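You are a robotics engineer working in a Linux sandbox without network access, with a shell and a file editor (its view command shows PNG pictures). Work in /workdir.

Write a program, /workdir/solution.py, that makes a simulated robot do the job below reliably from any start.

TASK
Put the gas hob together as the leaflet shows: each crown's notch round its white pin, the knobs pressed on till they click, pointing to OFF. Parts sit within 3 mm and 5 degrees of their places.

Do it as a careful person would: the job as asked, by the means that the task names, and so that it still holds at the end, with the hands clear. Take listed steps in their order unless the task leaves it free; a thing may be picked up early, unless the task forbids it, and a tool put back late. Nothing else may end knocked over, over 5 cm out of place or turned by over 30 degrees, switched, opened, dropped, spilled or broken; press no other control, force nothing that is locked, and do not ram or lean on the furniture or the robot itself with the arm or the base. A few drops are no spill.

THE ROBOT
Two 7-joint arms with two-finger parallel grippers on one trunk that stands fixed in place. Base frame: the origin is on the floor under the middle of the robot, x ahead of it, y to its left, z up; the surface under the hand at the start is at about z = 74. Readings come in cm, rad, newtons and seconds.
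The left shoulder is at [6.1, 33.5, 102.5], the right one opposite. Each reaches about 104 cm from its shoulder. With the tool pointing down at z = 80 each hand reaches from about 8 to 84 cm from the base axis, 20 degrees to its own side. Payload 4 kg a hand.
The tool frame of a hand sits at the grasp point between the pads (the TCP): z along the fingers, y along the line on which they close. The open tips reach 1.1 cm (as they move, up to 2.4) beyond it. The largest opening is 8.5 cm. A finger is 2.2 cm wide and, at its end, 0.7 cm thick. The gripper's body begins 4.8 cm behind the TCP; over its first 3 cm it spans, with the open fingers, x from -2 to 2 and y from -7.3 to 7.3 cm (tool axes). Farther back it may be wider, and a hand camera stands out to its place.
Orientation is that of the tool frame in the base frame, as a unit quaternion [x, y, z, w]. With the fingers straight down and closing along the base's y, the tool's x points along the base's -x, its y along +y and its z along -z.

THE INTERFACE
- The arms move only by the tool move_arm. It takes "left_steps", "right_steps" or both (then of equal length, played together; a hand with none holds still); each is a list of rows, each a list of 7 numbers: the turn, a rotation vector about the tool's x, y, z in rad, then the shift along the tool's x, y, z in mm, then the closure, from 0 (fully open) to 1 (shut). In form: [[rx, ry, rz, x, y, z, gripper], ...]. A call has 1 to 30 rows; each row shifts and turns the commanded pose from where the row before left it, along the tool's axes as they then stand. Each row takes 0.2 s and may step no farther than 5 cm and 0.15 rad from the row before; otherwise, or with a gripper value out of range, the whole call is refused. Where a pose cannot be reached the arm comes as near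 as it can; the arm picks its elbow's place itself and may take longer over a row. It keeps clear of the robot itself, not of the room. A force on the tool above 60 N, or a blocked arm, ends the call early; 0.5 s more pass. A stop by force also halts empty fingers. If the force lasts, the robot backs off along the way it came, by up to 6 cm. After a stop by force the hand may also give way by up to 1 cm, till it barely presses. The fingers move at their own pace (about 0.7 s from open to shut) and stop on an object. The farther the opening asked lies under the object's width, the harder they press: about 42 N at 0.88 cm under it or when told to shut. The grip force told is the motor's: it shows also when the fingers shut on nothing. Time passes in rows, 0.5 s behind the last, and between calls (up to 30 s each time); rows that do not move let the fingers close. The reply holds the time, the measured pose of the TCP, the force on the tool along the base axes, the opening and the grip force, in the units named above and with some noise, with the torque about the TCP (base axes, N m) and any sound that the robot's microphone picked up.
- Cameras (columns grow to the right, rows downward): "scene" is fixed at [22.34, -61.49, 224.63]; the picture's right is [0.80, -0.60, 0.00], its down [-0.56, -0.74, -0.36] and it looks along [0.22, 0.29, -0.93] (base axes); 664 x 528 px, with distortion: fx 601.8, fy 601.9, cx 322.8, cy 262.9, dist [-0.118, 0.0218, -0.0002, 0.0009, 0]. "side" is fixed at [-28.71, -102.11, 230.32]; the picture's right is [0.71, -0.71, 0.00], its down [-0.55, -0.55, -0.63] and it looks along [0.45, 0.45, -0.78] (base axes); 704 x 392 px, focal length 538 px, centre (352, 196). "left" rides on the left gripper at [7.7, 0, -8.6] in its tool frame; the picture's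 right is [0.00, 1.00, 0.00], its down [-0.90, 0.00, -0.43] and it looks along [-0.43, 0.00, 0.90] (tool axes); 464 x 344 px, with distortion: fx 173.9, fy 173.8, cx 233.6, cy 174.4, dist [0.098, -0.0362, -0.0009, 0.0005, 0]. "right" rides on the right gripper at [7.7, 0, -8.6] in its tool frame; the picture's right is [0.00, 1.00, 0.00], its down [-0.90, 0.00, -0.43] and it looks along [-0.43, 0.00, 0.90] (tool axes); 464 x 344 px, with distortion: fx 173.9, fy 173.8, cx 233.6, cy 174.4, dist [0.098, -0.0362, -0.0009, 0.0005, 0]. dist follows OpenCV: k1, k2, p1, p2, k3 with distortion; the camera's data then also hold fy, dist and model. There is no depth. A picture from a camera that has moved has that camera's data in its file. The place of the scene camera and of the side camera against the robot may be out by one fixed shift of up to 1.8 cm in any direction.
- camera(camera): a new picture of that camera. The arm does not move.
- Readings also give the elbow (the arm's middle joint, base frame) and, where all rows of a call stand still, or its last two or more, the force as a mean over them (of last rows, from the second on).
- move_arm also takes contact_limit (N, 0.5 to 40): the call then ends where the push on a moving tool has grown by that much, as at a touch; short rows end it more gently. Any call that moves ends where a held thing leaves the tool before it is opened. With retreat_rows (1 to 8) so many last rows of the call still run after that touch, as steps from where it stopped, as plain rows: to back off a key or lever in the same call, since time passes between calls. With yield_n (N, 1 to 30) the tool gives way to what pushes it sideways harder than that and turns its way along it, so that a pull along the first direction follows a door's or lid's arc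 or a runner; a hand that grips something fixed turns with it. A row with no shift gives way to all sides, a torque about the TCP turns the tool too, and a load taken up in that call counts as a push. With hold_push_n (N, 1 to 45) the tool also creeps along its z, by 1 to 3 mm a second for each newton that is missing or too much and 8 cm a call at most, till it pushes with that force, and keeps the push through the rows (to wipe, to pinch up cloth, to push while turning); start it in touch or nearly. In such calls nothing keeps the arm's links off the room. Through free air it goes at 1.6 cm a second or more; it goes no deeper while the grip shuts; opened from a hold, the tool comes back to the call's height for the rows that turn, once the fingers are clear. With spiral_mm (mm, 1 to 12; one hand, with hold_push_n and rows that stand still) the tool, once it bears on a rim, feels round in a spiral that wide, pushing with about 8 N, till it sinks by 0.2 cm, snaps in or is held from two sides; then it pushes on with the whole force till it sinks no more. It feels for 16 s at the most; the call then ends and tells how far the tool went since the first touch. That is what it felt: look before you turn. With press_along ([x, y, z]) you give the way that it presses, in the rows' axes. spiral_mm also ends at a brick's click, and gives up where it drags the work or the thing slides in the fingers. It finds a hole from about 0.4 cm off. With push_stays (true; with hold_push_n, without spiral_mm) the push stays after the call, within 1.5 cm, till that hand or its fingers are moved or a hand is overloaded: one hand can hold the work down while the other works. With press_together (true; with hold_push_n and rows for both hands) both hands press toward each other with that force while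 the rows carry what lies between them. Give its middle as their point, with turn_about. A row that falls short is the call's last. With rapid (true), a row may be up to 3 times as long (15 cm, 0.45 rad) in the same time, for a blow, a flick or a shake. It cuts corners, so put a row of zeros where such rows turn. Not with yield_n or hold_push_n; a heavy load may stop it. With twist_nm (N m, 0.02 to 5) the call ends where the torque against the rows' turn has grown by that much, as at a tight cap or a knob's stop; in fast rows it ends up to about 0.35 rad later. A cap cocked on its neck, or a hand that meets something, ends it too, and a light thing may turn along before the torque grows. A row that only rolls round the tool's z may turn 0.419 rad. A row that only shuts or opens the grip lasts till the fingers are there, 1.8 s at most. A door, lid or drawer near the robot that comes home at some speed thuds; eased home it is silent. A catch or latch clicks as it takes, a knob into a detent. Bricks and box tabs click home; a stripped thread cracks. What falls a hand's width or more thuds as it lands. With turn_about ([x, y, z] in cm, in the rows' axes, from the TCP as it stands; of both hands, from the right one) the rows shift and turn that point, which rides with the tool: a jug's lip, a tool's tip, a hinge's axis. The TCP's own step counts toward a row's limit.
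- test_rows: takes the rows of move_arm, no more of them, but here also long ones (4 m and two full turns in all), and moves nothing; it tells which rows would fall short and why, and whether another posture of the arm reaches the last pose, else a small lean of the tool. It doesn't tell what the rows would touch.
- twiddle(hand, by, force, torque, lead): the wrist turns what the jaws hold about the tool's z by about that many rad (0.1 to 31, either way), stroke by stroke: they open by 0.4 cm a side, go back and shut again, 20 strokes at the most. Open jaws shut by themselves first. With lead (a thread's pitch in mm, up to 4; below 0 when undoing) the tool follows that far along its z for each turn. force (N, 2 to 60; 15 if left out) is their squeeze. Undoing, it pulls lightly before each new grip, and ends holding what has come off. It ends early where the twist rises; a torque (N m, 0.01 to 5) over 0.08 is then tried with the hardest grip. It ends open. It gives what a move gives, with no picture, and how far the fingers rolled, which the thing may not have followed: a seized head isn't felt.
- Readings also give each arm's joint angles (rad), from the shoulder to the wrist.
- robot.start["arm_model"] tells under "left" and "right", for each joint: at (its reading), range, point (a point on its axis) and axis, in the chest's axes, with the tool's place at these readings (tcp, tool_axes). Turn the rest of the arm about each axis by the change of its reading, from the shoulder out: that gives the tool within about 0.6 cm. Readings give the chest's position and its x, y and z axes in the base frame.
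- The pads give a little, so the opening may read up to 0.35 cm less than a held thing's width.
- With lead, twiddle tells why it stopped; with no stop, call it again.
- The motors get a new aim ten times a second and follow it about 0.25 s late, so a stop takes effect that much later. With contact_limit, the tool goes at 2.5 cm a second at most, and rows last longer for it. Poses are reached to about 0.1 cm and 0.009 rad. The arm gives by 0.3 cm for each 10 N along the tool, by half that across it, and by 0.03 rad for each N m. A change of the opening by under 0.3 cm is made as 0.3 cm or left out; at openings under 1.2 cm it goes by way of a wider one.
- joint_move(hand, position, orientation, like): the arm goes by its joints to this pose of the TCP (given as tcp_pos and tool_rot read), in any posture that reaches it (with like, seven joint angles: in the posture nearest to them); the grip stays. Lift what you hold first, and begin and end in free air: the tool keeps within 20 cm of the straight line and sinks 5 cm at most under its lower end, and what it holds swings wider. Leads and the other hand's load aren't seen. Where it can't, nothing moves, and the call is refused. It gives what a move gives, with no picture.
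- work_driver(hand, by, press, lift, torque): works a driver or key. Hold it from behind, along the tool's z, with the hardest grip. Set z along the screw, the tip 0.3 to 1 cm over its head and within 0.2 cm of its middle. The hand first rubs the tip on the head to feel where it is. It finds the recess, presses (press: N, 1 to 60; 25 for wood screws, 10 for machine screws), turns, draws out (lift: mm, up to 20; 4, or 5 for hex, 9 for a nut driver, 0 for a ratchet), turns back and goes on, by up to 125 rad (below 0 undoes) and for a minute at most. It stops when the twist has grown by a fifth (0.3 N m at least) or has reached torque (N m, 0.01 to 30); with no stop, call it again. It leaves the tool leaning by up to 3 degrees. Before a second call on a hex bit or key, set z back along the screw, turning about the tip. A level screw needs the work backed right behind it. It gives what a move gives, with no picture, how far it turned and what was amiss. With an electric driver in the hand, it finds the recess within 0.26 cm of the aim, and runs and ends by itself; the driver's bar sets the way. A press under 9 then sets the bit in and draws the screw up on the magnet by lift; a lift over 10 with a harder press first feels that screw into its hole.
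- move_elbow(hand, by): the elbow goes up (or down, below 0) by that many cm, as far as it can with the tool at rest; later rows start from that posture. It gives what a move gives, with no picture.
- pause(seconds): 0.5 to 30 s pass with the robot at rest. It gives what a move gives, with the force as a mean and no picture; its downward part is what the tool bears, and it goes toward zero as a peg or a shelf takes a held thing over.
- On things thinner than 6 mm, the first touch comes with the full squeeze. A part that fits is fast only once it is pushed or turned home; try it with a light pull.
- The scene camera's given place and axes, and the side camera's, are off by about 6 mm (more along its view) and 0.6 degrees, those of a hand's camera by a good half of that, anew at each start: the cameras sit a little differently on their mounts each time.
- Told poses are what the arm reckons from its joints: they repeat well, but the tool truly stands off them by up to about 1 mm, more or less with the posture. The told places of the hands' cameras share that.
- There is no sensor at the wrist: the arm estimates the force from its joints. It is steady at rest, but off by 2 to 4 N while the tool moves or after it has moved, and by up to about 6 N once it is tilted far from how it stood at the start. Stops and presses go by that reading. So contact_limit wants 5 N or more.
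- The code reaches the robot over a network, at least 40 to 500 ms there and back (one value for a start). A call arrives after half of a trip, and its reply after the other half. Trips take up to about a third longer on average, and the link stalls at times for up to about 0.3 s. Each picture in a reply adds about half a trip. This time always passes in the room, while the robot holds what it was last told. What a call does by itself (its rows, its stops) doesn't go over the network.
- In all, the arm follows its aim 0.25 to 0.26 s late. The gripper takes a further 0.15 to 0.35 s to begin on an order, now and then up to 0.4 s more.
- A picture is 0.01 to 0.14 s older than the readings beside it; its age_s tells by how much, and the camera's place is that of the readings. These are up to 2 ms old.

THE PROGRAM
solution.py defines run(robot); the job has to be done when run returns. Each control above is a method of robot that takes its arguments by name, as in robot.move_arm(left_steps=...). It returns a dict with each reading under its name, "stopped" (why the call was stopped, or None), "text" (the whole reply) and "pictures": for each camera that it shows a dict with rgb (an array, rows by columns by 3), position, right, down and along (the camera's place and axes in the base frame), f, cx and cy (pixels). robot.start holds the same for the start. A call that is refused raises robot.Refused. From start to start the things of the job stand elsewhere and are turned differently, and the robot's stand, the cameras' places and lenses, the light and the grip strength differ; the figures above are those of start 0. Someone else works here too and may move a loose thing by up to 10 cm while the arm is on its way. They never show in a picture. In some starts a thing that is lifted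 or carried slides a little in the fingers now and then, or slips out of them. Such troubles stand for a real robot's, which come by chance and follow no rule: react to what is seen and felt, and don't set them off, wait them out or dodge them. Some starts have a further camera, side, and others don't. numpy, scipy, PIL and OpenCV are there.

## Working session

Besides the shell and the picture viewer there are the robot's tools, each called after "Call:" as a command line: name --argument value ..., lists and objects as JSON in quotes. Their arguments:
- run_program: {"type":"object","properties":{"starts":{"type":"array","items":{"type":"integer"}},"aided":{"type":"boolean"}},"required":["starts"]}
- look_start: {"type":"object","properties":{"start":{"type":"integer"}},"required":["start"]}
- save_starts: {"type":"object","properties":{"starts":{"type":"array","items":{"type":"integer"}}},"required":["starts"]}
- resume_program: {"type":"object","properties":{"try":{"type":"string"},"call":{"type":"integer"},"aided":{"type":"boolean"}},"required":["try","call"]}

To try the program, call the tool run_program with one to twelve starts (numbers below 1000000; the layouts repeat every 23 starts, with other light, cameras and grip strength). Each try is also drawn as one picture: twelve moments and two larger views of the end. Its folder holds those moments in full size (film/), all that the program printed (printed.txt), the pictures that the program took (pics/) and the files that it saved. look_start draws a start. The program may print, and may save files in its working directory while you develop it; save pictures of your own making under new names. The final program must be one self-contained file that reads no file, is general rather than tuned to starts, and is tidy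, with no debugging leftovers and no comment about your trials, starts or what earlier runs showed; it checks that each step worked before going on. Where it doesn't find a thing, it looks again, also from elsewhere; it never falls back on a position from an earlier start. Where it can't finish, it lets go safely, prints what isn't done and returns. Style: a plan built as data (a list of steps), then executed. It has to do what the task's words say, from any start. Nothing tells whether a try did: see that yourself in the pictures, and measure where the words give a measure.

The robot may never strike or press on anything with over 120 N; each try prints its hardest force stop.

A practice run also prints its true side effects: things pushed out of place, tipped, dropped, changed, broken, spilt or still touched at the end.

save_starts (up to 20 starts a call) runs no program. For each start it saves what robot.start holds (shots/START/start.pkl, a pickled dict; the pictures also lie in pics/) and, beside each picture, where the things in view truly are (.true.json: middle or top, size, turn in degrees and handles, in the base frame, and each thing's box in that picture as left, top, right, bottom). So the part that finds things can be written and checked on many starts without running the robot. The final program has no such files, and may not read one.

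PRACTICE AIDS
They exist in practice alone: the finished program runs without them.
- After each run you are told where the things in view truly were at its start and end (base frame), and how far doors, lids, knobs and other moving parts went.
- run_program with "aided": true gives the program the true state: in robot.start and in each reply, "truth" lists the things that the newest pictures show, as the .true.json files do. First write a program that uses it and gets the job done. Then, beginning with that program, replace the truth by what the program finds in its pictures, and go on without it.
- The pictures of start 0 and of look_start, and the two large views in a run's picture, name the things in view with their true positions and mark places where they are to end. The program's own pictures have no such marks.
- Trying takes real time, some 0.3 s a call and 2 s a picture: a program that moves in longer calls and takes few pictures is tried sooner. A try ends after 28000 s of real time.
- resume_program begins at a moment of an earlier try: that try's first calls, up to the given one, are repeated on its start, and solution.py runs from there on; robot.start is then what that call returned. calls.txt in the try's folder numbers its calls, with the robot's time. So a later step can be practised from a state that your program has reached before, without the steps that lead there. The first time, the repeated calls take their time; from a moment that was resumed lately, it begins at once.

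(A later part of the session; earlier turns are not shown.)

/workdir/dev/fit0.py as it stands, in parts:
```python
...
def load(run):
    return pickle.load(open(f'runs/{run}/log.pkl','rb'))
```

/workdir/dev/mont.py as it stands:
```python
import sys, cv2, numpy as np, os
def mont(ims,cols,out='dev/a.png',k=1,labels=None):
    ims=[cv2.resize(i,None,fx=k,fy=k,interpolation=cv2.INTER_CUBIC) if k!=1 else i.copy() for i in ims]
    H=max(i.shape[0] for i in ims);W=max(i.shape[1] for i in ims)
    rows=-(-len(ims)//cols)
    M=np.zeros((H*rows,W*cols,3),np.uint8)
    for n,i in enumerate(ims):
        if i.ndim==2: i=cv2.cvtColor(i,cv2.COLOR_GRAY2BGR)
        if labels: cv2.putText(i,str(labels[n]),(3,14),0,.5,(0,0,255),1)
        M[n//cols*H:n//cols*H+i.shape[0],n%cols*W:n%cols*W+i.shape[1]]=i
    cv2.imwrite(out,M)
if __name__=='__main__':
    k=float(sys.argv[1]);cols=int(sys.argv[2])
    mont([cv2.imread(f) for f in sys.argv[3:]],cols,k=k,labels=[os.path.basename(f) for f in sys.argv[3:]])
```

```bash
cd /workdir; ls; ls src dev runs; wc -l src/*; cat src/a_models.py
```

```text
dev
pics
runs
shots
solution.py
src
start0
dev:
a.png
b.png
ba0.py
e1.py
e2.py
fit0.py
grip.py
hob.pkl
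hobs.py
lay.png
lay.py
leaf.py
lib0.py
lib1.py
m0.png
m1.png
m2.png
m3.png
m_hob.py
m_parts.py
mont.py
o_bezel.png
o_boss.png
o_cap.png
o_knob.png
rect.py
sol.py
summ.py
summ.txt
t_scene.py

runs:
003_start3
004_start0
005_start0
006_start0

src:
a_models.py
b_vision.py
  198 src/a_models.py
  339 src/b_vision.py
  537 total
"""Puts the gas hob together in the leaflet's order: crowns, caps, pan supports, bezels, knobs.

Everything is found by fitting the outlines of simple solid models to the pictures. Each part is
looked at from close by, gripped, measured in the fingers, lowered by touch and checked in its seat.
Lengths are in cm, angles in rad, poses are 4 x 4 matrices.
"""
from dataclasses import dataclass
from itertools import product

import cv2
import numpy as np
from scipy.ndimage import map_coordinates, maximum_filter, uniform_filter1d
from scipy.spatial.transform import Rotation

# ---------------------------------------------------------------------------------------- poses

FLIP = np.diag([1.0, -1.0, -1.0, 1.0])
inv = np.linalg.inv
norm = np.linalg.norm


def rigid(position, rotation=np.eye(3)):
    pose = np.eye(4)
    pose[:3, :3], pose[:3, 3] = rotation, position
    return pose


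def level(x, y, z, yaw=0.0):
    c, s = np.cos(yaw), np.sin(yaw)
    return rigid((x, y, z), [[c, -s, 0], [s, c, 0], [0, 0, 1]])


def nudge(six):
    """The pose made of a shift and a rotation vector."""
    return rigid(six[:3], cv2.Rodrigues(np.array(six[3:], float))[0])


def raised(pose, by):
    return level(0, 0, by) @ pose


def carry(pose, points):
    """Points given in a pose's (or in many poses') axes, in the outer axes."""
    return points @ np.swapaxes(pose[..., :3, :3], -1, -2) + pose[..., None, :3, 3]


def yaw_of(pose):
    return np.arctan2(pose[..., 1, 0], pose[..., 0, 0])


def tilt_of(pose):
    return np.arccos(np.clip(pose[2, 2], -1, 1))


def apart(a, b):
    return norm(a[:2, 3] - b[:2, 3])


def wrap(angle, period=2 * np.pi):
    return (angle + period / 2) % period - period / 2


def tool_pose(position, yaw, lean=0.0, roll=0.0):
    """Fingers down, the camera's side towards yaw, the tips leaning towards that side."""
    return rigid(position, Rotation.from_euler("ZYX", [yaw, -lean, roll]).as_matrix()) @ FLIP


# --------------------------------------------------------------------------------------- models
# A solid is a list of convex pieces, each an array of corners. A model is a list of layers, each
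# a tone (how it stands out in a picture) and a solid.


def lathe(profile, sides=28):
    a = np.linspace(0, 2 * np.pi, sides, endpoint=False)
    return [np.concatenate([np.c_[r * np.cos(a), r * np.sin(a), np.full(sides, z)] for r, z in profile])]


def ring(inner, outer, bottom, top, sides=24):
    a = np.linspace(0, 2 * np.pi, sides + 1)
    return [np.array([(r * np.cos(b), r * np.sin(b), z)
                      for b, r, z in product(a[i:i + 2], (inner, outer), (bottom, top))]) for i in range(sides)]


def box(xs, ys, zs):
    return [np.array(list(product(xs, ys, zs)), float)]


def placed(solid, *poses):
    return [carry(pose, piece) for pose in poses for piece in solid]


@dataclass(eq=False)
class Kind:
    name: str
    family: str
    radius: float
    height: float
    period: float  # the turn after which it is the same again, 0 if it is round
    model: list
    solid: list
    entry: float  # how far above its seat it begins to engage
    count: int = 1


def crown(size, radius):
    solid = ring(radius - 1.08, radius - 0.03, 0, 1.6)
    return Kind(f"{size} crown", "crown", radius, 1.6, 2 * np.pi, [("brass", solid)], solid, 1.4)


def cap(size, radius):
    solid = (lathe([(radius, 0.54), (radius, 1.22), (0.6 * radius, 1.35)])
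             + lathe([(radius - 1.2, 0), (radius - 1.2, 0.54)]))
    return Kind(f"{size} cap", "cap", radius, 1.4, 0, [("dark", solid)], solid, 0.55)


def pan_support():
    quarter = (box((5.82, 6.58), (-6.58, 6.58), (1.35, 2.4))
               + placed(lathe([(0.37, 0), (0.37, 1.35)], 8), level(FOOT, FOOT, 0))
               + box((5.5, 6.55), (-0.32, 0.32), (2.4, 4.6))
               + box((1.66, 6.2), (-0.32, 0.32), (3.58, 4.6)))
    solid = placed(quarter, *[level(0, 0, 0, k * np.pi / 2) for k in range(4)])
    return Kind("pan support", "support", 6.6, 4.6, np.pi / 2, [("dark", solid)], solid, 0.45, 3)


def bezel():
    face = ring(0.85, 2.03, 0.86, 0.87)
    return Kind("bezel", "bezel", 2.03, 0.9, 0, [("steel", face)], ring(0.85, 2.03, 0, 0.9, 12), 2.1, 3)


def knob():
    solid = lathe([(1.71, 0), (1.6, 1.54)]) + box((-1.5, 1.5), (-0.48, 0.48), (1.54, 2.87))
    mark = box((0.08, 1.36), (-0.18, 0.18), (2.87, 2.88))
    return Kind("knob", "knob", 1.7, 2.9, 2 * np.pi, [("dark", solid), ("light", mark)], solid, 1.25, 3)


# The hob's own axes: origin in the middle of its plate, x from the spindles towards OFF.
TABLE_HEIGHT = 74.0
PLATE_HEIGHT = 4.0
PLATE = (16.5, 17.5)
FOOT = 6.2
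BURNERS = {"medium": (8.0, 8.5, 2.65), "large": (8.0, -8.5, 3.0), "small": (-7.8, 8.5, 2.3)}
SPINDLES = {"left": (-10.0, -3.6), "middle": (-6.2, -8.8), "right": (-10.0, -14.0)}
WORKTOP = ((-23.0, 48.0), (-66.0, 66.0))

CROWNS = {size: crown(size, burner[2]) for size, burner in BURNERS.items()}
CAPS = {size: cap(size, burner[2]) for size, burner in BURNERS.items()}
SUPPORT, BEZEL, KNOB = pan_support(), bezel(), knob()
KINDS = [*CROWNS.values(), *CAPS.values(), SUPPORT, BEZEL, KNOB]


def hob_models():
    at_spindles = [level(x, y, 0) for x, y in SPINDLES.values()]
    sockets, bases, bosses = [], [], []
    for x, y, radius in BURNERS.values():
        corners = [level(x + dx, y + dy, 0) for dx, dy in product((-FOOT, FOOT), repeat=2)]
        sockets += placed(ring(0.56, 0.9, 0, 0.41, 12), *corners)
        bases += placed(lathe([(radius + 0.6, 0), (radius + 0.32, 0.6)]), level(x, y, 0))
        bosses += placed(lathe([(radius - 1.25, 1.45)]), level(x, y, 0))
        bosses += placed(lathe([(0.23, 2.0)], 8), level(x - radius + 0.2, y, 0))
    spindles = placed(lathe([(0.69, 0), (0.69, 0.7)], 16) + lathe([(0.26, 0.7), (0.26, 2.03)], 12), *at_spindles)
    dots = placed(placed(lathe([(0.21, 0)], 10), level(2.55, 0, 0)), *at_spindles)
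    plate = box((-PLATE[0], PLATE[0]), (-PLATE[1], PLATE[1]), (-PLATE_HEIGHT, 0))
    return [("dark", sockets + bases), ("brass", spindles), ("red", dots)], plate + sockets + bases + bosses + spindles


HOB_MODEL, HOB_SOLID = hob_models()

# The leaflet's axes: origin in the middle of its lower edge, x away from the reader.
LEAFLET_WIDTH, LEAFLET_RISE = 42.0, np.array([14.2, 0.0, 26.8])
LEAFLET_SOLID = [piece for k in range(14) for piece in box((k - 1.0, 19), (-22, 22), (0, 2.0 * (k + 1)))]
# Its drawings: left, right, top and bottom as shares of the sheet, and how dark they are.
LEAFLET_DRAWINGS = [(0.05, 0.22, 0.29, 0.46, 0.4), (0.30, 0.46, 0.29, 0.46, 0.2), (0.54, 0.70, 0.29, 0.46, 0.2),
                    (0.77, 0.95, 0.28, 0.47, 0.35), (0.05, 0.22, 0.73, 0.90, 0.3), (0.26, 0.48, 0.65, 0.94, 0.35),
                    (0.53, 0.70, 0.69, 0.86, 0.55), (0.75, 0.97, 0.65, 0.94, 0.55), (0.02, 0.32, 0.02, 0.09, 0.4)]

OPEN = 8.5
PAD = 1.1  # half a pad's width


def tip_reach(opening):
    """How far the finger tips stand beyond the TCP."""
    return np.sqrt(5.75 ** 2 - (opening / 2 - 0.55) ** 2) - 3.35


def finger_solid(opening):
    """Pads, fingers and their links in tool axes; the two pads come first."""
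    h, t = opening / 2, tip_reach(opening)
    slabs = [(PAD, [(h, t), (h + 0.7, t), (h + 0.7, t - 3.8), (h, t - 3.8)]),
             (0.7, [(h + 0.7, t - 0.3), (h + 1.4, t - 1.8), (h + 1.4, t - 3.8), (h + 0.7, t - 3.8)]),
             (1.35, [(h, t - 3.8), (h + 1.5, t - 3.8), (h + 3.1, t - 5.3), (h + 3.1, t - 6.3), (h, t - 5.7)]),
             (2.0, [(h, t - 4.6), (h + 1.3, t - 4.6), (h + 1.4, t - 5.4), (2.0, -8.8), (0.6, -8.4)]),
             (1.4, [(h + 2, t - 5.1), (h + 3.2, t - 5.1), (7.3, -9.5), (5.0, -10.0)])]
    return [np.array([(x, side * y, z) for x in (-half, half) for y, z in corners])
            for half, corners in slabs for side in (-1, 1)]


PALM_SOLID = (lathe([(4.2, -6.8), (4.2, -14)], 12) + lathe([(5.0, -14), (5.0, -24)], 12)
              + box((4, 10.8), (-2.8, 2.8), (-7.2, -13)) + box((4, 11.5), (-5, 5), (-16, -22)))
```

```bash
cd /workdir; cat src/b_vision.py; cat dev/t_scene.py; cat dev/lib1.py
```

```text
# --------------------------------------------------------------------------------------- vision


class View:
    """A picture, with its camera's pose put right by the error known for that camera."""

    def __init__(self, picture, error=np.zeros(6)):
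        self.told = rigid(picture["position"], np.array([picture[k] for k in ("right", "down", "along")]).T)
        self.pose = self.told @ nudge(error)
        self.focal = np.array([picture["f"], picture.get("fy", picture["f"])])
        self.middle = np.array([picture["cx"], picture["cy"]])
        self.dist = picture.get("dist", np.zeros(5))
        rgb = picture["rgb"].astype(np.float32)
        self.hidden = np.zeros(rgb.shape[:2], np.uint8)
        self.size = np.array(rgb.shape[1::-1])
        self.widest = 1.1 * norm(self.size / 2 / self.focal)
        grey = rgb.mean(2)
        rgb *= 150 / np.median(rgb[grey > np.median(grey)], axis=0)
        grey = rgb.mean(2)
        self.rgb = rgb
        # Each tone rises from the inside of a layer to its outside; steel may go either way.
        self.tones = {"dark": grey, "light": -grey, "steel": grey,
                      "brass": rgb[..., 2] - rgb[..., 0], "red": rgb[..., 1] - rgb[..., 0]}

    def pixels(self, flat):
        k1, k2, p1, p2, k3 = self.dist
        a, b = flat[..., 0], flat[..., 1]
        r = np.minimum(a * a + b * b, self.widest ** 2)
        gain = 1 + r * (k1 + r * (k2 + r * k3))
        bent = [a * gain + 2 * p1 * a * b + p2 * (r + 2 * a * a), b * gain + p1 * (r + 2 * b * b) + 2 * p2 * a * b]
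        return np.stack(bent, -1) * self.focal + self.middle

    def project(self, points):
        return self.pixels(flatten(carry(inv(self.pose), points)))

    def shows(self, pixels, border=3):
        inside = np.all((pixels >= border) & (pixels < self.size - 1 - border), axis=-1)
        index = np.where(inside[..., None], pixels + 0.5, 0).astype(int)
        return inside & (self.hidden[index[..., 1], index[..., 0]] == 0)

    def hide(self, solid, margin=3):
        """Marks what a solid covers in the picture."""
        for piece in solid:
            if carry(inv(self.pose), piece)[:, 2].min() > 0.5:
                hull = cv2.convexHull(np.clip(self.project(piece), -2000, 2000).round().astype(np.int32))
                cv2.fillConvexPoly(self.hidden, hull, 1)
                cv2.polylines(self.hidden, [hull], True, 1, 2 * margin)

    def sample(self, image, points):
        """The image's values at a 2-D array of points in the room, and where these are in sight."""
        pixels = self.project(points).astype(np.float32)
        return cv2.remap(image, pixels, None, cv2.INTER_LINEAR, borderMode=cv2.BORDER_REPLICATE), self.shows(pixels, 1)


def flatten(points):
    return points[..., :2] / np.maximum(points[..., 2:], 0.5)


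def outline(view, solid, to_camera):
    """Points along the visible outline of a solid: in its own axes, in pixels, and their outward normals."""
    fine, focal = 3, view.focal[0]
    pieces = [(piece, flatten(carry(to_camera, piece))) for piece in solid]
    pieces = [(piece, flat) for piece, flat in pieces if np.abs(flat).max() < 1.3 * view.widest]
    if not pieces:
        return np.zeros((0, 3)), np.zeros((0, 2)), np.zeros((0, 2))
    corners = np.concatenate([piece for piece, _ in pieces])
    flat = (np.concatenate([flat for _, flat in pieces]) * focal).astype(np.float32)
    origin = flat.min(0) - 5
    cover = np.zeros(((flat.max(0) + 6 - origin) * fine).astype(int)[::-1], np.uint8)
    starts, ends, first = [], [], 0
    for piece, _ in pieces:
        hull = first + cv2.convexHull(flat[first:first + len(piece)], returnPoints=False)[:, 0]
        cv2.fillConvexPoly(cover, ((flat[hull] - origin) * fine * 8).round().astype(np.int32), 1, shift=3)
        starts += [*hull]
        ends += [*hull[1:], hull[0]]
        first += len(piece)
    starts, ends = np.array(starts), np.array(ends)
    lengths = norm(flat[ends] - flat[starts], axis=1)
    counts = np.where(lengths > 0.3, np.maximum(1, (lengths / 1.5).round()), 0).astype(int)
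    edge = np.repeat(np.arange(len(counts)), counts)
    share = (np.arange(len(edge)) - (np.cumsum(counts) - counts)[edge] + 0.5) / counts[edge]
    starts, ends = starts[edge], ends[edge]
    points = corners[starts] + (corners[ends] - corners[starts]) * share[:, None]
    at = flatten(carry(to_camera, points)) * focal
    along = (flat[ends] - flat[starts]) / lengths[edge, None]

    def covered(out):
        index = ((at + out * along[:, ::-1] * (1, -1) - origin) * fine).round().astype(int)
        return cover[index[:, 1], index[:, 0]] > 0

    pixels = view.pixels(at / focal)
    along_bent = view.pixels((at + along) / focal) - pixels
    normals = along_bent[:, ::-1] * (1, -1) / norm(along_bent, axis=1, keepdims=True)
    keep = covered(-0.7) & ~covered(0.7) & ~covered(1.5) & ~covered(2.3) & view.shows(pixels)
    return points[keep], pixels[keep], normals[keep]


def seek_edges(view, tone, pixels, normals, reach):
    """The place of the best edge along each normal, and whether there is one."""
    steps = np.arange(-reach - 1, reach + 1.01, 0.25)
    track = pixels[:, None] + normals[:, None] * steps[:, None]
    values = map_coordinates(view.tones[tone], [track[..., 1], track[..., 0]], order=1, mode="nearest")
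    rise, steps = values[:, 6:] - values[:, :-6], steps[3:-3]
    rise = np.abs(rise) if tone == "steel" else rise
    best = np.argmax(rise * (1 - 0.3 * (steps / reach) ** 2), axis=1)
    peak = rise[np.arange(len(best)), best]
    weights = np.maximum(rise - 0.6 * peak[:, None], 0) * (np.abs(steps - steps[best, None]) < 1.6)
    offsets = (weights * steps).sum(1) / (weights.sum(1) + 1e-9)
    found = (peak > (5 if tone == "steel" else 9)) & (best > 0) & (best < len(steps) - 1)
    return pixels + normals * offsets[:, None], found


def fit(sights, spreads, reaches):
    """Finds the parameters that lay models' outlines on the pictures' edges.

    A sight is a view, a model and a function from the parameters to the model's pose in the camera's
    axes. Gives the parameters, the share of the outline that lies on edges, and the outline's length.
    """
    spreads = np.array(spreads, float)
    params, share, length = np.zeros(len(spreads)), 0.0, 0
    for reach in reaches:
        matches, length = [], 0
        for view, model, to_camera in sights:
            for tone, solid in model:
                points, pixels, normals = outline(view, solid, to_camera(params))
                edges, found = seek_edges(view, tone, pixels, normals, reach)
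                matches.append((view, to_camera, points[found], edges[found], normals[found]))
                length += len(points)
        if length < 8:
            return params, 0.0, length

        def misses(p):
            return np.concatenate([((view.pixels(flatten(carry(to_camera(p), points))) - edges) * normals).sum(1)
                                   for view, to_camera, points, edges, normals in matches])

        miss = misses(params)
        slopes = np.array([(misses(params + 1e-3 * unit) - miss) * 1e3 for unit in np.eye(len(params))]).T
        step = np.zeros(len(params))
        for _ in range(5):
            weights = 1 / (1 + ((miss + slopes @ step) / max(0.4, reach / 4)) ** 2)
            step = -np.linalg.solve(slopes.T * weights @ slopes + np.diag(spreads ** -2),
                                    slopes.T * weights @ miss + params / spreads ** 2)
        params = params + step
        share = np.sum(np.abs(miss + slopes @ step) < 0.8) / length
    return params, share, length


FLAT = (2, 2, 1e-4, 1e-5, 1e-5, 0.5)  # the spreads of a thing that lies flat at a known height


def fit_pose(view, model, pose, spreads=FLAT, reaches=(4, 3, 2, 2)):
    """Refines a pose by shifts and turns in its own axes; gives it with the share and length of its outline."""
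    to_camera = inv(view.pose) @ pose
    params, share, length = fit([(view, model, lambda p: to_camera @ nudge(p))], spreads, reaches)
    return pose @ nudge(params), share, length


class TopView:
    """A picture laid onto a level square of the room, as seen from straight above."""

    def __init__(self, view, centre, half, cell=0.25):
        self.view, self.cell = view, cell
        axis = np.arange(-half, half, cell)
        self.xy = np.stack(np.meshgrid(centre[0] + axis, centre[1] + axis, indexing="ij"), -1)

    def layer(self, image, z):
        return self.view.sample(image, np.dstack([self.xy, np.full(self.xy.shape[:2], z)]))

    def darkness(self, z, span):
        """From 0 to 1, how much darker each place is than its surroundings within span."""
        grey, seen = self.layer(self.view.tones["dark"], z)
        around = cv2.morphologyEx(cv2.blur(grey, (3, 3)), cv2.MORPH_CLOSE, np.ones((int(span / self.cell) | 1,) * 2))
        return np.clip((1 - grey / (around + 1) - 0.1) / 0.4, 0, 1) * seen

    def stencil(self, half):
        n = int(half / self.cell)
        return np.mgrid[-n:n + 1, -n:n + 1].astype(np.float32) * self.cell

    def peaks(self, score, least, spacing):
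        tops = np.argwhere((score == maximum_filter(score, int(2 * spacing / self.cell) | 1)) & (score > least))
        return sorted(map(tuple, tops), key=lambda at: -score[at])

    def match(self, image, pattern, half, yaws):
        """For each place the best score of a pattern (inside and outside masks of x and y), and its yaw."""
        x, y = self.stencil(half)
        scores = []
        for yaw in yaws:
            inside, outside = pattern(x * np.cos(yaw) + y * np.sin(yaw), y * np.cos(yaw) - x * np.sin(yaw))
            kernel = inside / inside.sum() - outside / outside.sum()
            scores.append(cv2.filter2D(image, -1, kernel.astype(np.float32), borderType=cv2.BORDER_CONSTANT))
        return np.max(scores, 0), np.array(yaws)[np.argmax(scores, 0)]


def hob_pattern(x, y):
    to_socket = np.min([np.hypot(np.abs(x - bx) - FOOT, np.abs(y - by) - FOOT) for bx, by, _ in BURNERS.values()], 0)
    to_base = np.min([np.hypot(x - bx, y - by) - radius for bx, by, radius in BURNERS.values()], 0)
    return ((to_socket < 1.0) | (np.abs(to_base + 0.2) < 0.6),
            (np.abs(to_socket - 1.8) < 0.4) | (np.abs(to_base - 1.7) < 0.6))


def support_pattern(x, y):
    to_frame = np.abs(np.maximum(np.abs(x), np.abs(y)) - FOOT)
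    return to_frame < 0.45, np.abs(to_frame - 1.5) < 0.4


def find_hob(view, centre, half, yaws):
    """The hob's pose as this view has it, or None."""
    z = TABLE_HEIGHT + PLATE_HEIGHT
    top = TopView(view, centre, half, 0.3)
    score, yaw = top.match(top.darkness(z, 9), hob_pattern, 22, yaws)
    for at in top.peaks(score, 0.1, 5)[:3]:
        pose, share, length = fit_pose(view, HOB_MODEL, level(*top.xy[at], z, yaw[at]),
                                       (2, 2, 2, 0.01, 0.01, 0.2), (5, 4, 3, 2, 2))
        if share > 0.5 and length > 200:
            return pose
    return None


def find_leaflet(view, hob):
    """The pose behind the hob at which the leaflet's drawings match the picture best, and how well."""
    u, v = np.meshgrid(np.linspace(0.02, 0.98, 25), np.linspace(0.02, 0.98, 17))
    ink = sum(dark * ((u > left) & (u < right) & (v > top) & (v < bottom))
              for left, right, top, bottom, dark in LEAFLET_DRAWINGS).ravel()
    ink = (ink - ink.mean()) / ink.std()
    sheet = np.outer(1 - v, LEAFLET_RISE) + np.outer(0.5 - u, (0, LEAFLET_WIDTH, 0))
    grey = cv2.GaussianBlur(view.tones["light"], (0, 0), 2.5)
    best = np.array([28.0, 0.0, 0.0])
    for steps, counts in (((1.5, 1.5, 0.07), (7, 14, 6)), ((0.5, 0.5, 0.02), (3, 3, 3))):
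        tries = best + np.array(list(product(*[range(-n, n + 1) for n in counts]))) * steps
        values, _ = view.sample(grey, carry(np.array([hob @ level(x, y, -PLATE_HEIGHT, a) for x, y, a in tries]), sheet))
        match = values @ ink / (values.std(1) + 3) / len(ink)
        best = tries[np.argmax(match)]
    return hob @ level(best[0], best[1], -PLATE_HEIGHT, best[2]), match.max()


def polar(radii, z, count=180):
    a = np.linspace(0, 2 * np.pi, count, endpoint=False)
    return np.stack([np.c_[r * np.cos(a), r * np.sin(a), np.full(count, z)] for r in radii])


def turned_to_peak(pose, signal, width):
    """The pose turned about its z so that its x points at the middle of a signal's hump."""
    step = 2 * np.pi / len(signal)
    half = int(width / 2 / step)
    near = np.argmax(uniform_filter1d(signal, 2 * half + 1, mode="wrap")) + np.arange(-2 * half, 2 * half + 1)
    hump = signal[near % len(signal)]
    weights = np.clip(hump / (hump.max() + 1e-9) - 0.3, 1e-9, 0.3)
    return pose @ level(0, 0, 0, step * (weights @ near) / weights.sum())


def turned_to_notch(view, kind, pose):
    """The notch is where the rim of a crown's top differs from the face farther in."""
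    colours, seen = view.sample(view.rgb, carry(pose, polar(kind.radius - np.array([0.2, 0.33, 0.7, 0.8]), kind.height)))
    rim, face = colours[:2].mean(0), colours[2:].mean(0)
    signal = norm(rim - face, axis=1) / (norm(face, axis=1) + 20) * seen.all(0)
    return turned_to_peak(pose, signal, 0.9 / kind.radius)


def turned_to_mark(view, pose):
    grey, seen = view.sample(view.tones["dark"], carry(pose, polar((0.5, 0.7, 0.9), KNOB.height)))
    return turned_to_peak(pose, ((grey - grey.min()) * seen).mean(0), 0.6)


@dataclass(eq=False)
class Part:
    kind: Kind
    pose: np.ndarray
    share: float = 1.0

    def solid(self):
        return placed(self.kind.solid, self.pose)


KNOB_BULK = [("dark", lathe([(1.71, 0), (1.6, 1.54), (1.1, 2.87)]))]


def measure(view, kind, pose, spreads=FLAT, slack=0.6):
    """A part of this kind fitted near a pose, with its notch or mark looked for anew."""
    reach = max(3.0, round(slack * view.focal[0] / norm(pose[:3, 3] - view.pose[:3, 3])))
    model = KNOB_BULK if kind is KNOB else kind.model
    pose, share, length = fit_pose(view, model, pose, spreads, (reach, 0.5 * reach + 1, 2, 2))
    if kind is KNOB:
        pose, share, length = fit_pose(view, kind.model, turned_to_mark(view, pose), spreads, (3, 2, 2))
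    elif kind.family == "crown":
        pose = turned_to_notch(view, kind, pose)
    whole = 4 * kind.radius * view.focal[0] / norm(pose[:3, 3] - view.pose[:3, 3])
    return Part(kind, pose, share * min(1.0, length / (0.7 * whole)))


def candidates(top, floor):
    """Places where a part may lie on a floor of this height: the kinds it may be, x, y and yaw."""
    view = top.view
    score, yaw = top.match(top.darkness(floor + 1.9, 5), support_pattern, 11, np.arange(0, np.pi / 2, np.pi / 40))
    for at in top.peaks(score, 0.3, 5):
        yield [SUPPORT], *top.xy[at], yaw[at]

    dark = (top.darkness(floor + 1.2, 10) > 0.55).astype(np.uint8)
    dark = cv2.morphologyEx(dark, cv2.MORPH_CLOSE, np.ones((int(0.9 / top.cell) | 1,) * 2))
    depth = cv2.GaussianBlur(cv2.distanceTransform(dark, cv2.DIST_L2, 5), (0, 0), 0.4 / top.cell) * top.cell
    for at in top.peaks(depth, 1.0, 2):
        if depth[at] < 3.4:
            yield [KNOB, *CAPS.values()], *top.xy[at], 0.0

    x, y = top.stencil(2.8)
    radius = np.hypot(x, y)
    colours, seen = top.layer(view.rgb, floor + 1.2)
    brass = ((colours[..., 0] - colours[..., 2]) / (colours[..., 0] + 30) > 0.3) & seen
    band = ((radius > 1.3) & (radius < 2.7)).astype(np.float32)
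    for at in top.peaks(cv2.filter2D(brass.astype(np.float32), -1, band / band.sum()), 0.45, 2.5):
        yield list(CROWNS.values()), *top.xy[at], 0.0

    grey, seen = top.layer(view.tones["dark"], floor + BEZEL.height)
    slope = cv2.Sobel(grey, -1, 0, 1) + 1j * cv2.Sobel(grey, -1, 1, 0)
    doubled = slope ** 2 / (np.abs(slope) ** 2 + 20 ** 2) * seen  # an edge's way, whichever side is brighter
    spokes = (x + 1j * y) ** 2 / (radius ** 2 + 1e-6)
    rims = []
    for rim in (0.85, BEZEL.radius):
        band = np.abs(radius - rim) < 0.2
        rims.append(sum(cv2.filter2D(part(doubled).astype(np.float32), -1, part(spokes) * band / np.float32(band.sum()))
                        for part in (np.real, np.imag)))
    bright = cv2.blur(grey, (int(2.5 / top.cell),) * 2) > 0.55 * cv2.blur(grey, (int(7 / top.cell),) * 2)
    score = np.sqrt(np.clip(rims[0], 0, 1) * np.clip(rims[1], 0, 1)) * bright
    for at in top.peaks(score * (cv2.blur(brass.astype(np.float32), (int(4 / top.cell),) * 2) < 0.2), 0.25, 2)[:12]:
        yield [BEZEL], *top.xy[at], 0.0


def find_parts(view, centre, half, floor, allowed):
    """The parts that lie flat on a floor in a square about the centre, at places where allowed(x, y) holds."""
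    found = []
    for kinds, x, y, yaw in candidates(TopView(view, centre, half), floor):
        if allowed(x, y):
            found.append(max((measure(view, kind, level(x, y, floor, yaw)) for kind in kinds), key=lambda p: p.share))
    parts = []
    for part in sorted(found, key=lambda p: -p.share):
        if part.share > 0.55 and all(apart(part.pose, other.pose) > 3.2 for other in parts):
            parts.append(part)
    return parts
from sol import *
import pickle,json,time,sys
from mont import mont
NM={'knob bezel':'bezel','hob knob':'knob'}
def tname(n): return NM.get(n,n.replace(' burner',''))
ims=[]
for s in map(int,sys.argv[2:]) if len(sys.argv)>2 else range(23):
    d=pickle.load(open(f'shots/{s}/start.pkl','rb'));t=json.load(open(f'shots/{s}/pics/000_scene.true.json'))['things']
    H=level(*[x for x in t if x['name']=='gas hob'][0]['centre'][:2],78)
    t0=time.time();v=View(d['pictures'][sys.argv[1]])
    h=find_hob(v,(65,-5),50,np.arange(-np.pi,np.pi,np.pi/36))
    if h is None: print(s,'no hob');continue
    t1=time.time()
    v.pose=H@inv(h)@v.pose
    lf,m=find_leaflet(v,H);t2=time.time()
    v.hide(placed(LEAFLET_SOLID,lf))
    def ok(x,y):
        x,y=x-H[0,3],y-H[1,3]
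        return WORKTOP[0][0]<x<WORKTOP[0][1] and abs(y)<66 and not(abs(x)<17 and abs(y)<18)
    P=find_parts(v,H[:2,3],68,74,ok);t3=time.time()
    miss=[];errs=[];used=set();sh=[]
    for x in t:
        if x['name']=='gas hob':continue
        c=[p for p in P if norm(p.pose[:2,3]-x['centre'][:2])<2]
        if not c: miss.append((tname(x['name']),x['centre'][:2]));continue
        used.add(c[0]);errs.append(norm(c[0].pose[:2,3]-x['centre'][:2]));sh.append(c[0].share)
        if c[0].kind.name!=tname(x['name']): miss.append(('WRONG',x['name'],c[0].kind.name))
    print(s,'leaf',(lf[:2,3]-H[:2,3]).round(1),round(float(yaw_of(lf)),2),round(m,2),'err',round(max(errs),2),'minshare',round(min(sh),2),'miss',miss,'false',[(p.kind.name,p.pose[:2,3].round().tolist(),round(float(p.share),2)) for p in P if p not in used],np.round([t1-t0,t2-t1,t3-t2],1))
import numpy as np, cv2, pickle, time
from scipy.spatial.transform import Rotation as Rot
def rz(a): return Rot.from_euler('z',a).as_matrix()
def tool(yaw=0.0, pitch=0.0):
    """yaw 0: camera on the far side. pitch>0 leans the fingers towards the camera side"""
    return rz(yaw)@Rot.from_euler('y',-pitch).as_matrix()@np.diag([1.,-1,-1])
class Bot:
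    def __init__(s, robot):
        s.r=robot; s.last=robot.start; s.grip={'left':0.,'right':0.}; s.log=[]
        s.cmd={h:(np.array(s.last[h+'_tcp_pos'],float),-np.pi if h=='left' else np.pi,0.) for h in('left','right')}
    def pose(s,h):
        return np.array(s.last[h+'_tcp_pos'],float), Rot.from_quat(s.last[h+'_tool_rot']).as_matrix()
    def go(s,h,p,yaw=None,pitch=None,g=None,step=4.0,still=0,**kw):
        p0,y0,t0=s.cmd[h]; p=np.array(p,float)
        yaw=y0 if yaw is None else yaw; pitch=t0 if pitch is None else pitch
        if g is not None: s.grip[h]=g
        n=int(max(1,np.ceil(np.linalg.norm(p-p0)/step),np.ceil(np.hypot(yaw-y0,pitch-t0)/0.14)))
        rows=[];Rc=tool(y0,t0)
        for i in range(1,n+1):
            Rn=tool(y0+(yaw-y0)*i/n,t0+(pitch-t0)*i/n)
            rows.append([*map(float,Rot.from_matrix(Rc.T@Rn).as_rotvec()),*map(float,Rc.T@(p-p0)/n*10),float(s.grip[h])]);Rc=Rn
        rows+=[[0,0,0,0,0,0,float(s.grip[h])]]*still
        while rows:
            s.last=s.r.move_arm(**{h+'_steps':rows[:30]},**kw); rows=rows[30:]
            if s.last['stopped']: break
        s.cmd[h]=(p,yaw,pitch)
        s.show(h)
        q,Q=s.pose(h)
        if np.linalg.norm(q-p)>0.4 and not s.last['stopped']:
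            s.save(); raise RuntimeError('fell short')
        return s.last
    def show(s,h):
        q,Q=s.pose(h);p,y,t=s.cmd[h];R=tool(y,t)
        print(h,'->',np.round(p,2),round(y,2),round(t,2),'err',np.round(q-p,2),np.round(Rot.from_matrix(Q@R.T).as_rotvec(),3),'F',s.last[h+'_wrist_force'],'q',s.last[h+'_joint angles'],'op',s.last[h+'_opening'],s.last['stopped'],'t',s.last['t'])
    def pause(s,h,t=0.5):
        s.last=s.r.pause(seconds=t); s.show(h)
    def pic(s,c,name=None):
        r=s.r.camera(camera=c)
        s.log.append((name,c,{k:v for k,v in s.last.items() if k!='pictures'},r['pictures'][c],r.get('truth')))
        return r['pictures'][c]
    def look(s,h,target,dist,yaw,pitch,name,side=0):
        R=tool(yaw,pitch)
        d=R@np.array([-0.25,side,0.97]); d/=np.linalg.norm(d)
        cam=np.array(target)-d*dist
        s.go(h,cam-R@np.array([7.7,0,-8.6]),yaw,pitch,still=2); s.pic(h,name)
    def save(s):
        pickle.dump(s.log,open('log.pkl','wb'))
```

View /workdir/start0/pics/000_scene.png

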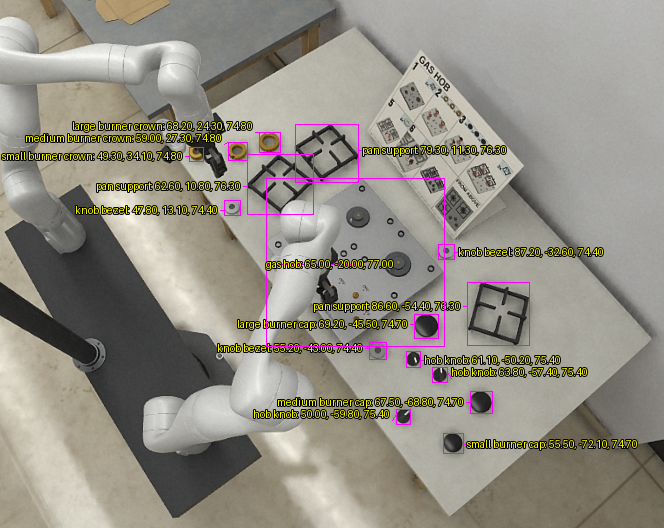

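```bash
cd /workdir; cat dev/mont.py; cat dev/e2.py; python3 - <<'E'
import pickle,sys
sys.path.insert(0,'dev')
from mont import mont
L=pickle.load(open('runs/006_start0/log.pkl','rb'))
for i,l in enumerate(L): print(i,l[0],l[1],l[2].get(l[1]+'_tcp_pos'))
mont([L[i][3]['rgb'] for i in (2,4,8,12,16,17,19,26,30)],3,k=1)
print(L[2][2]['text'])
print(L[2][3].keys())
E
```

```text
import sys, cv2, numpy as np, os
def mont(ims,cols,out='dev/a.png',k=1,labels=None):
    ims=[cv2.resize(i,None,fx=k,fy=k,interpolation=cv2.INTER_CUBIC) if k!=1 else i.copy() for i in ims]
    H=max(i.shape[0] for i in ims);W=max(i.shape[1] for i in ims)
    rows=-(-len(ims)//cols)
    M=np.zeros((H*rows,W*cols,3),np.uint8)
    for n,i in enumerate(ims):
        if i.ndim==2: i=cv2.cvtColor(i,cv2.COLOR_GRAY2BGR)
        if labels: cv2.putText(i,str(labels[n]),(3,14),0,.5,(0,0,255),1)
        M[n//cols*H:n//cols*H+i.shape[0],n%cols*W:n%cols*W+i.shape[1]]=i
    cv2.imwrite(out,M)
if __name__=='__main__':
    k=float(sys.argv[1]);cols=int(sys.argv[2])
    mont([cv2.imread(f) for f in sys.argv[3:]],cols,k=k,labels=[os.path.basename(f) for f in sys.argv[3:]])
def run(robot):
    b=Bot(robot); P=np.pi
    b.go('left',[35,45,102],0.0); b.pause('left'); b.pause('left',2)
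    b.go('right',[35,-45,102],0.0); b.pause('right')
    b.pic('scene','scene'); b.pic('side','side')
    h='right'
    b.go(h,[60,-22,94],0,0); b.pause(h); b.pic(h,'hob')
    b.go(h,[60.1,-22,94],0,0); b.pause(h)
    b.go(h,[60.1,-22.05,94],0,0); b.pause(h)
    b.go(h,[62,-22,90],P/2,0,still=2); b.pic(h,'hob')
    b.go(h,[62,-22,90],-P/2,0,still=2); b.pic(h,'hob')
    b.go(h,[64,-20,90],-P+1.0,0,still=2); b.pic(h,'hob')
    b.go(h,[64,-20,90],-P/2,0.3,still=2); b.pic(h,'hob')
    b.go(h,[66,-20,88],0,0.4,still=2); b.pic(h,'hob')
    # close on burners
    b.look(h,[73,-28.5,78],15,0,0.25,'large')
    b.look(h,[73,-11.5,78],15,0,0.3,'medium')
    b.look(h,[57,-11.5,78],15,0,0.2,'small')
    b.look(h,[57,-28,78],15,0,0.2,'spindle')
    b.go(h,[57,-20,84],P/2,0,still=2); b.pic(h,'spindle')
    b.go(h,[57,-14,82.5],P/2,-0.4,still=2); b.pic(h,'side')
    b.go(h,[57,-20,86],0,0,still=2)
    b.go(h,[66,-20,83],-P/2,-0.4,still=2); b.pic(h,'side')
    b.go(h,[60,-30,84],-P/2,0,still=2)
    b.go(h,[55,-29,83],-P/2,-0.5,still=2); b.pic(h,'side')
    b.go(h,[55,-50,86],0,0)
    b.look(h,[55.2,-43,74.5],15,0,0.2,'bezel')
    b.look(h,[50,-59.8,76],15,0,0.2,'knob')
    b.go(h,[50,-57.8,80.5],-P/2,-0.5,still=2); b.pic(h,'knobside')
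    b.go(h,[50,-57.8,84],0,0)
    b.go(h,[55.5,-65,80],-P/2,-0.5,still=2); b.pic(h,'capside')
    b.go(h,[55.5,-65,86],0,0)
    b.look(h,[55.5,-72.1,75],15,0,0.2,'cap')
    for g in (0.2,0.4,0.6,0.8,1.0):
        b.go(h,[50,-50,90],0,0,g=g,still=5); b.pic(h,'grip')
    b.go(h,[35,-45,102],0.0,g=0)
    h='left'
    b.look(h,[62.6,10.8,77],20,0,0.2,'support')
    b.look(h,[62.6,10.8,77],20,P/2,0.,'support')
    b.go(h,[62.6,16,82],P/2,-0.5,still=2); b.pic(h,'supportside')
    b.go(h,[62.6,16,88],0,0)
    b.go(h,[63,10.8,82],0,-0.3,still=2); b.pic(h,'supportside')
    b.look(h,[68.2,24.3,75.6],15,0,0.0,'crownL')
    b.look(h,[59,27.3,75.6],15,0,0.0,'crownM')
    b.look(h,[49.3,34.1,75.6],15,0,0.0,'crownS')
    b.go(h,[35,45,102],0.0,0)
    b.save()
0 scene scene None
1 side side None
2 hob right [59.96, -22.0, 93.97]
3 hob right [62.0, -22.02, 90.02]
4 hob right [62.06, -22.0, 90.02]
5 hob right [64.04, -20.02, 90.04]
6 hob right [64.04, -19.98, 90.08]
7 hob right [66.0, -20.0, 88.09]
8 large right [67.69, -28.51, 82.78]
9 medium right [67.54, -11.52, 82.53]
10 small right [52.02, -11.53, 83.04]
11 spindle right [51.97, -27.99, 83.04]
12 spindle right [57.02, -19.99, 83.97]
13 side right [57.0, -14.0, 82.45]
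14 side right [66.04, -20.01, 83.04]
15 side right [54.99, -28.98, 83.05]
16 bezel right [50.06, -42.99, 79.43]
17 knob right [44.8, -59.76, 80.91]
18 knobside right [49.91, -57.86, 80.44]
19 capside right [55.38, -65.01, 79.96]
20 cap right [50.31, -72.08, 79.95]
21 grip right [49.93, -50.0, 89.92]
22 grip right [49.93, -50.0, 89.92]
23 grip right [49.93, -50.0, 89.92]
24 grip right [49.93, -50.0, 89.92]
25 grip right [49.93, -50.0, 89.92]
26 support left [57.78, 10.82, 87.0]
27 support left [62.59, 8.16, 87.76]
28 supportside left [62.58, 16.05, 82.01]
29 supportside left [63.03, 10.94, 82.0]
30 crownL left [64.2, 24.43, 81.52]
31 crownM left [55.02, 27.41, 81.56]
32 crownS left [45.31, 34.21, 81.55]
t: 20.7
left_tcp_pos: [34.99, 45.0, 102.05]
left_tool_rot: [1.0, -0.002, -0.001, 0.002]
left_wrist_force: [3.0, 0.2, -0.5]
left_mean force: [3.03, 0.26, -0.49]
left_moment: [-0.01, 0.36, -0.06]
left_opening: 8.52
left_grip_force: 0.0
left_joint angles: [-0.281, 0.049, 0.126, 1.895, -0.009, 1.199, 0.412]
left_elbow: [7.9, 34.1, 144.49]
right_tcp_pos: [59.96, -22.0, 93.97]
right_tool_rot: [1.0, -0.002, 0.002, 0.0]
right_wrist_force: [3.6, -0.3, 1.1]
right_mean force: [3.59, -0.26, 1.1]
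right_moment: [0.03, 0.37, -0.11]
right_opening: 8.52
right_grip_force: 0.0
right_joint angles: [-0.106, 0.73, -0.595, 1.26, 0.405, 1.265, -0.49]
right_elbow: [33.61, -36.61, 134.09]
chest position: [-0.0, 0.01, 102.49]
chest axes: [[1.0, 0.0, 0.0], [0.0, 1.0, 0.0], [0.0, 0.0, 1.0]]
dict_keys(['position', 'right', 'down', 'along', 'f', 'cx', 'cy', 'fy', 'dist', 'model', 'age_s', 'rgb'])
```

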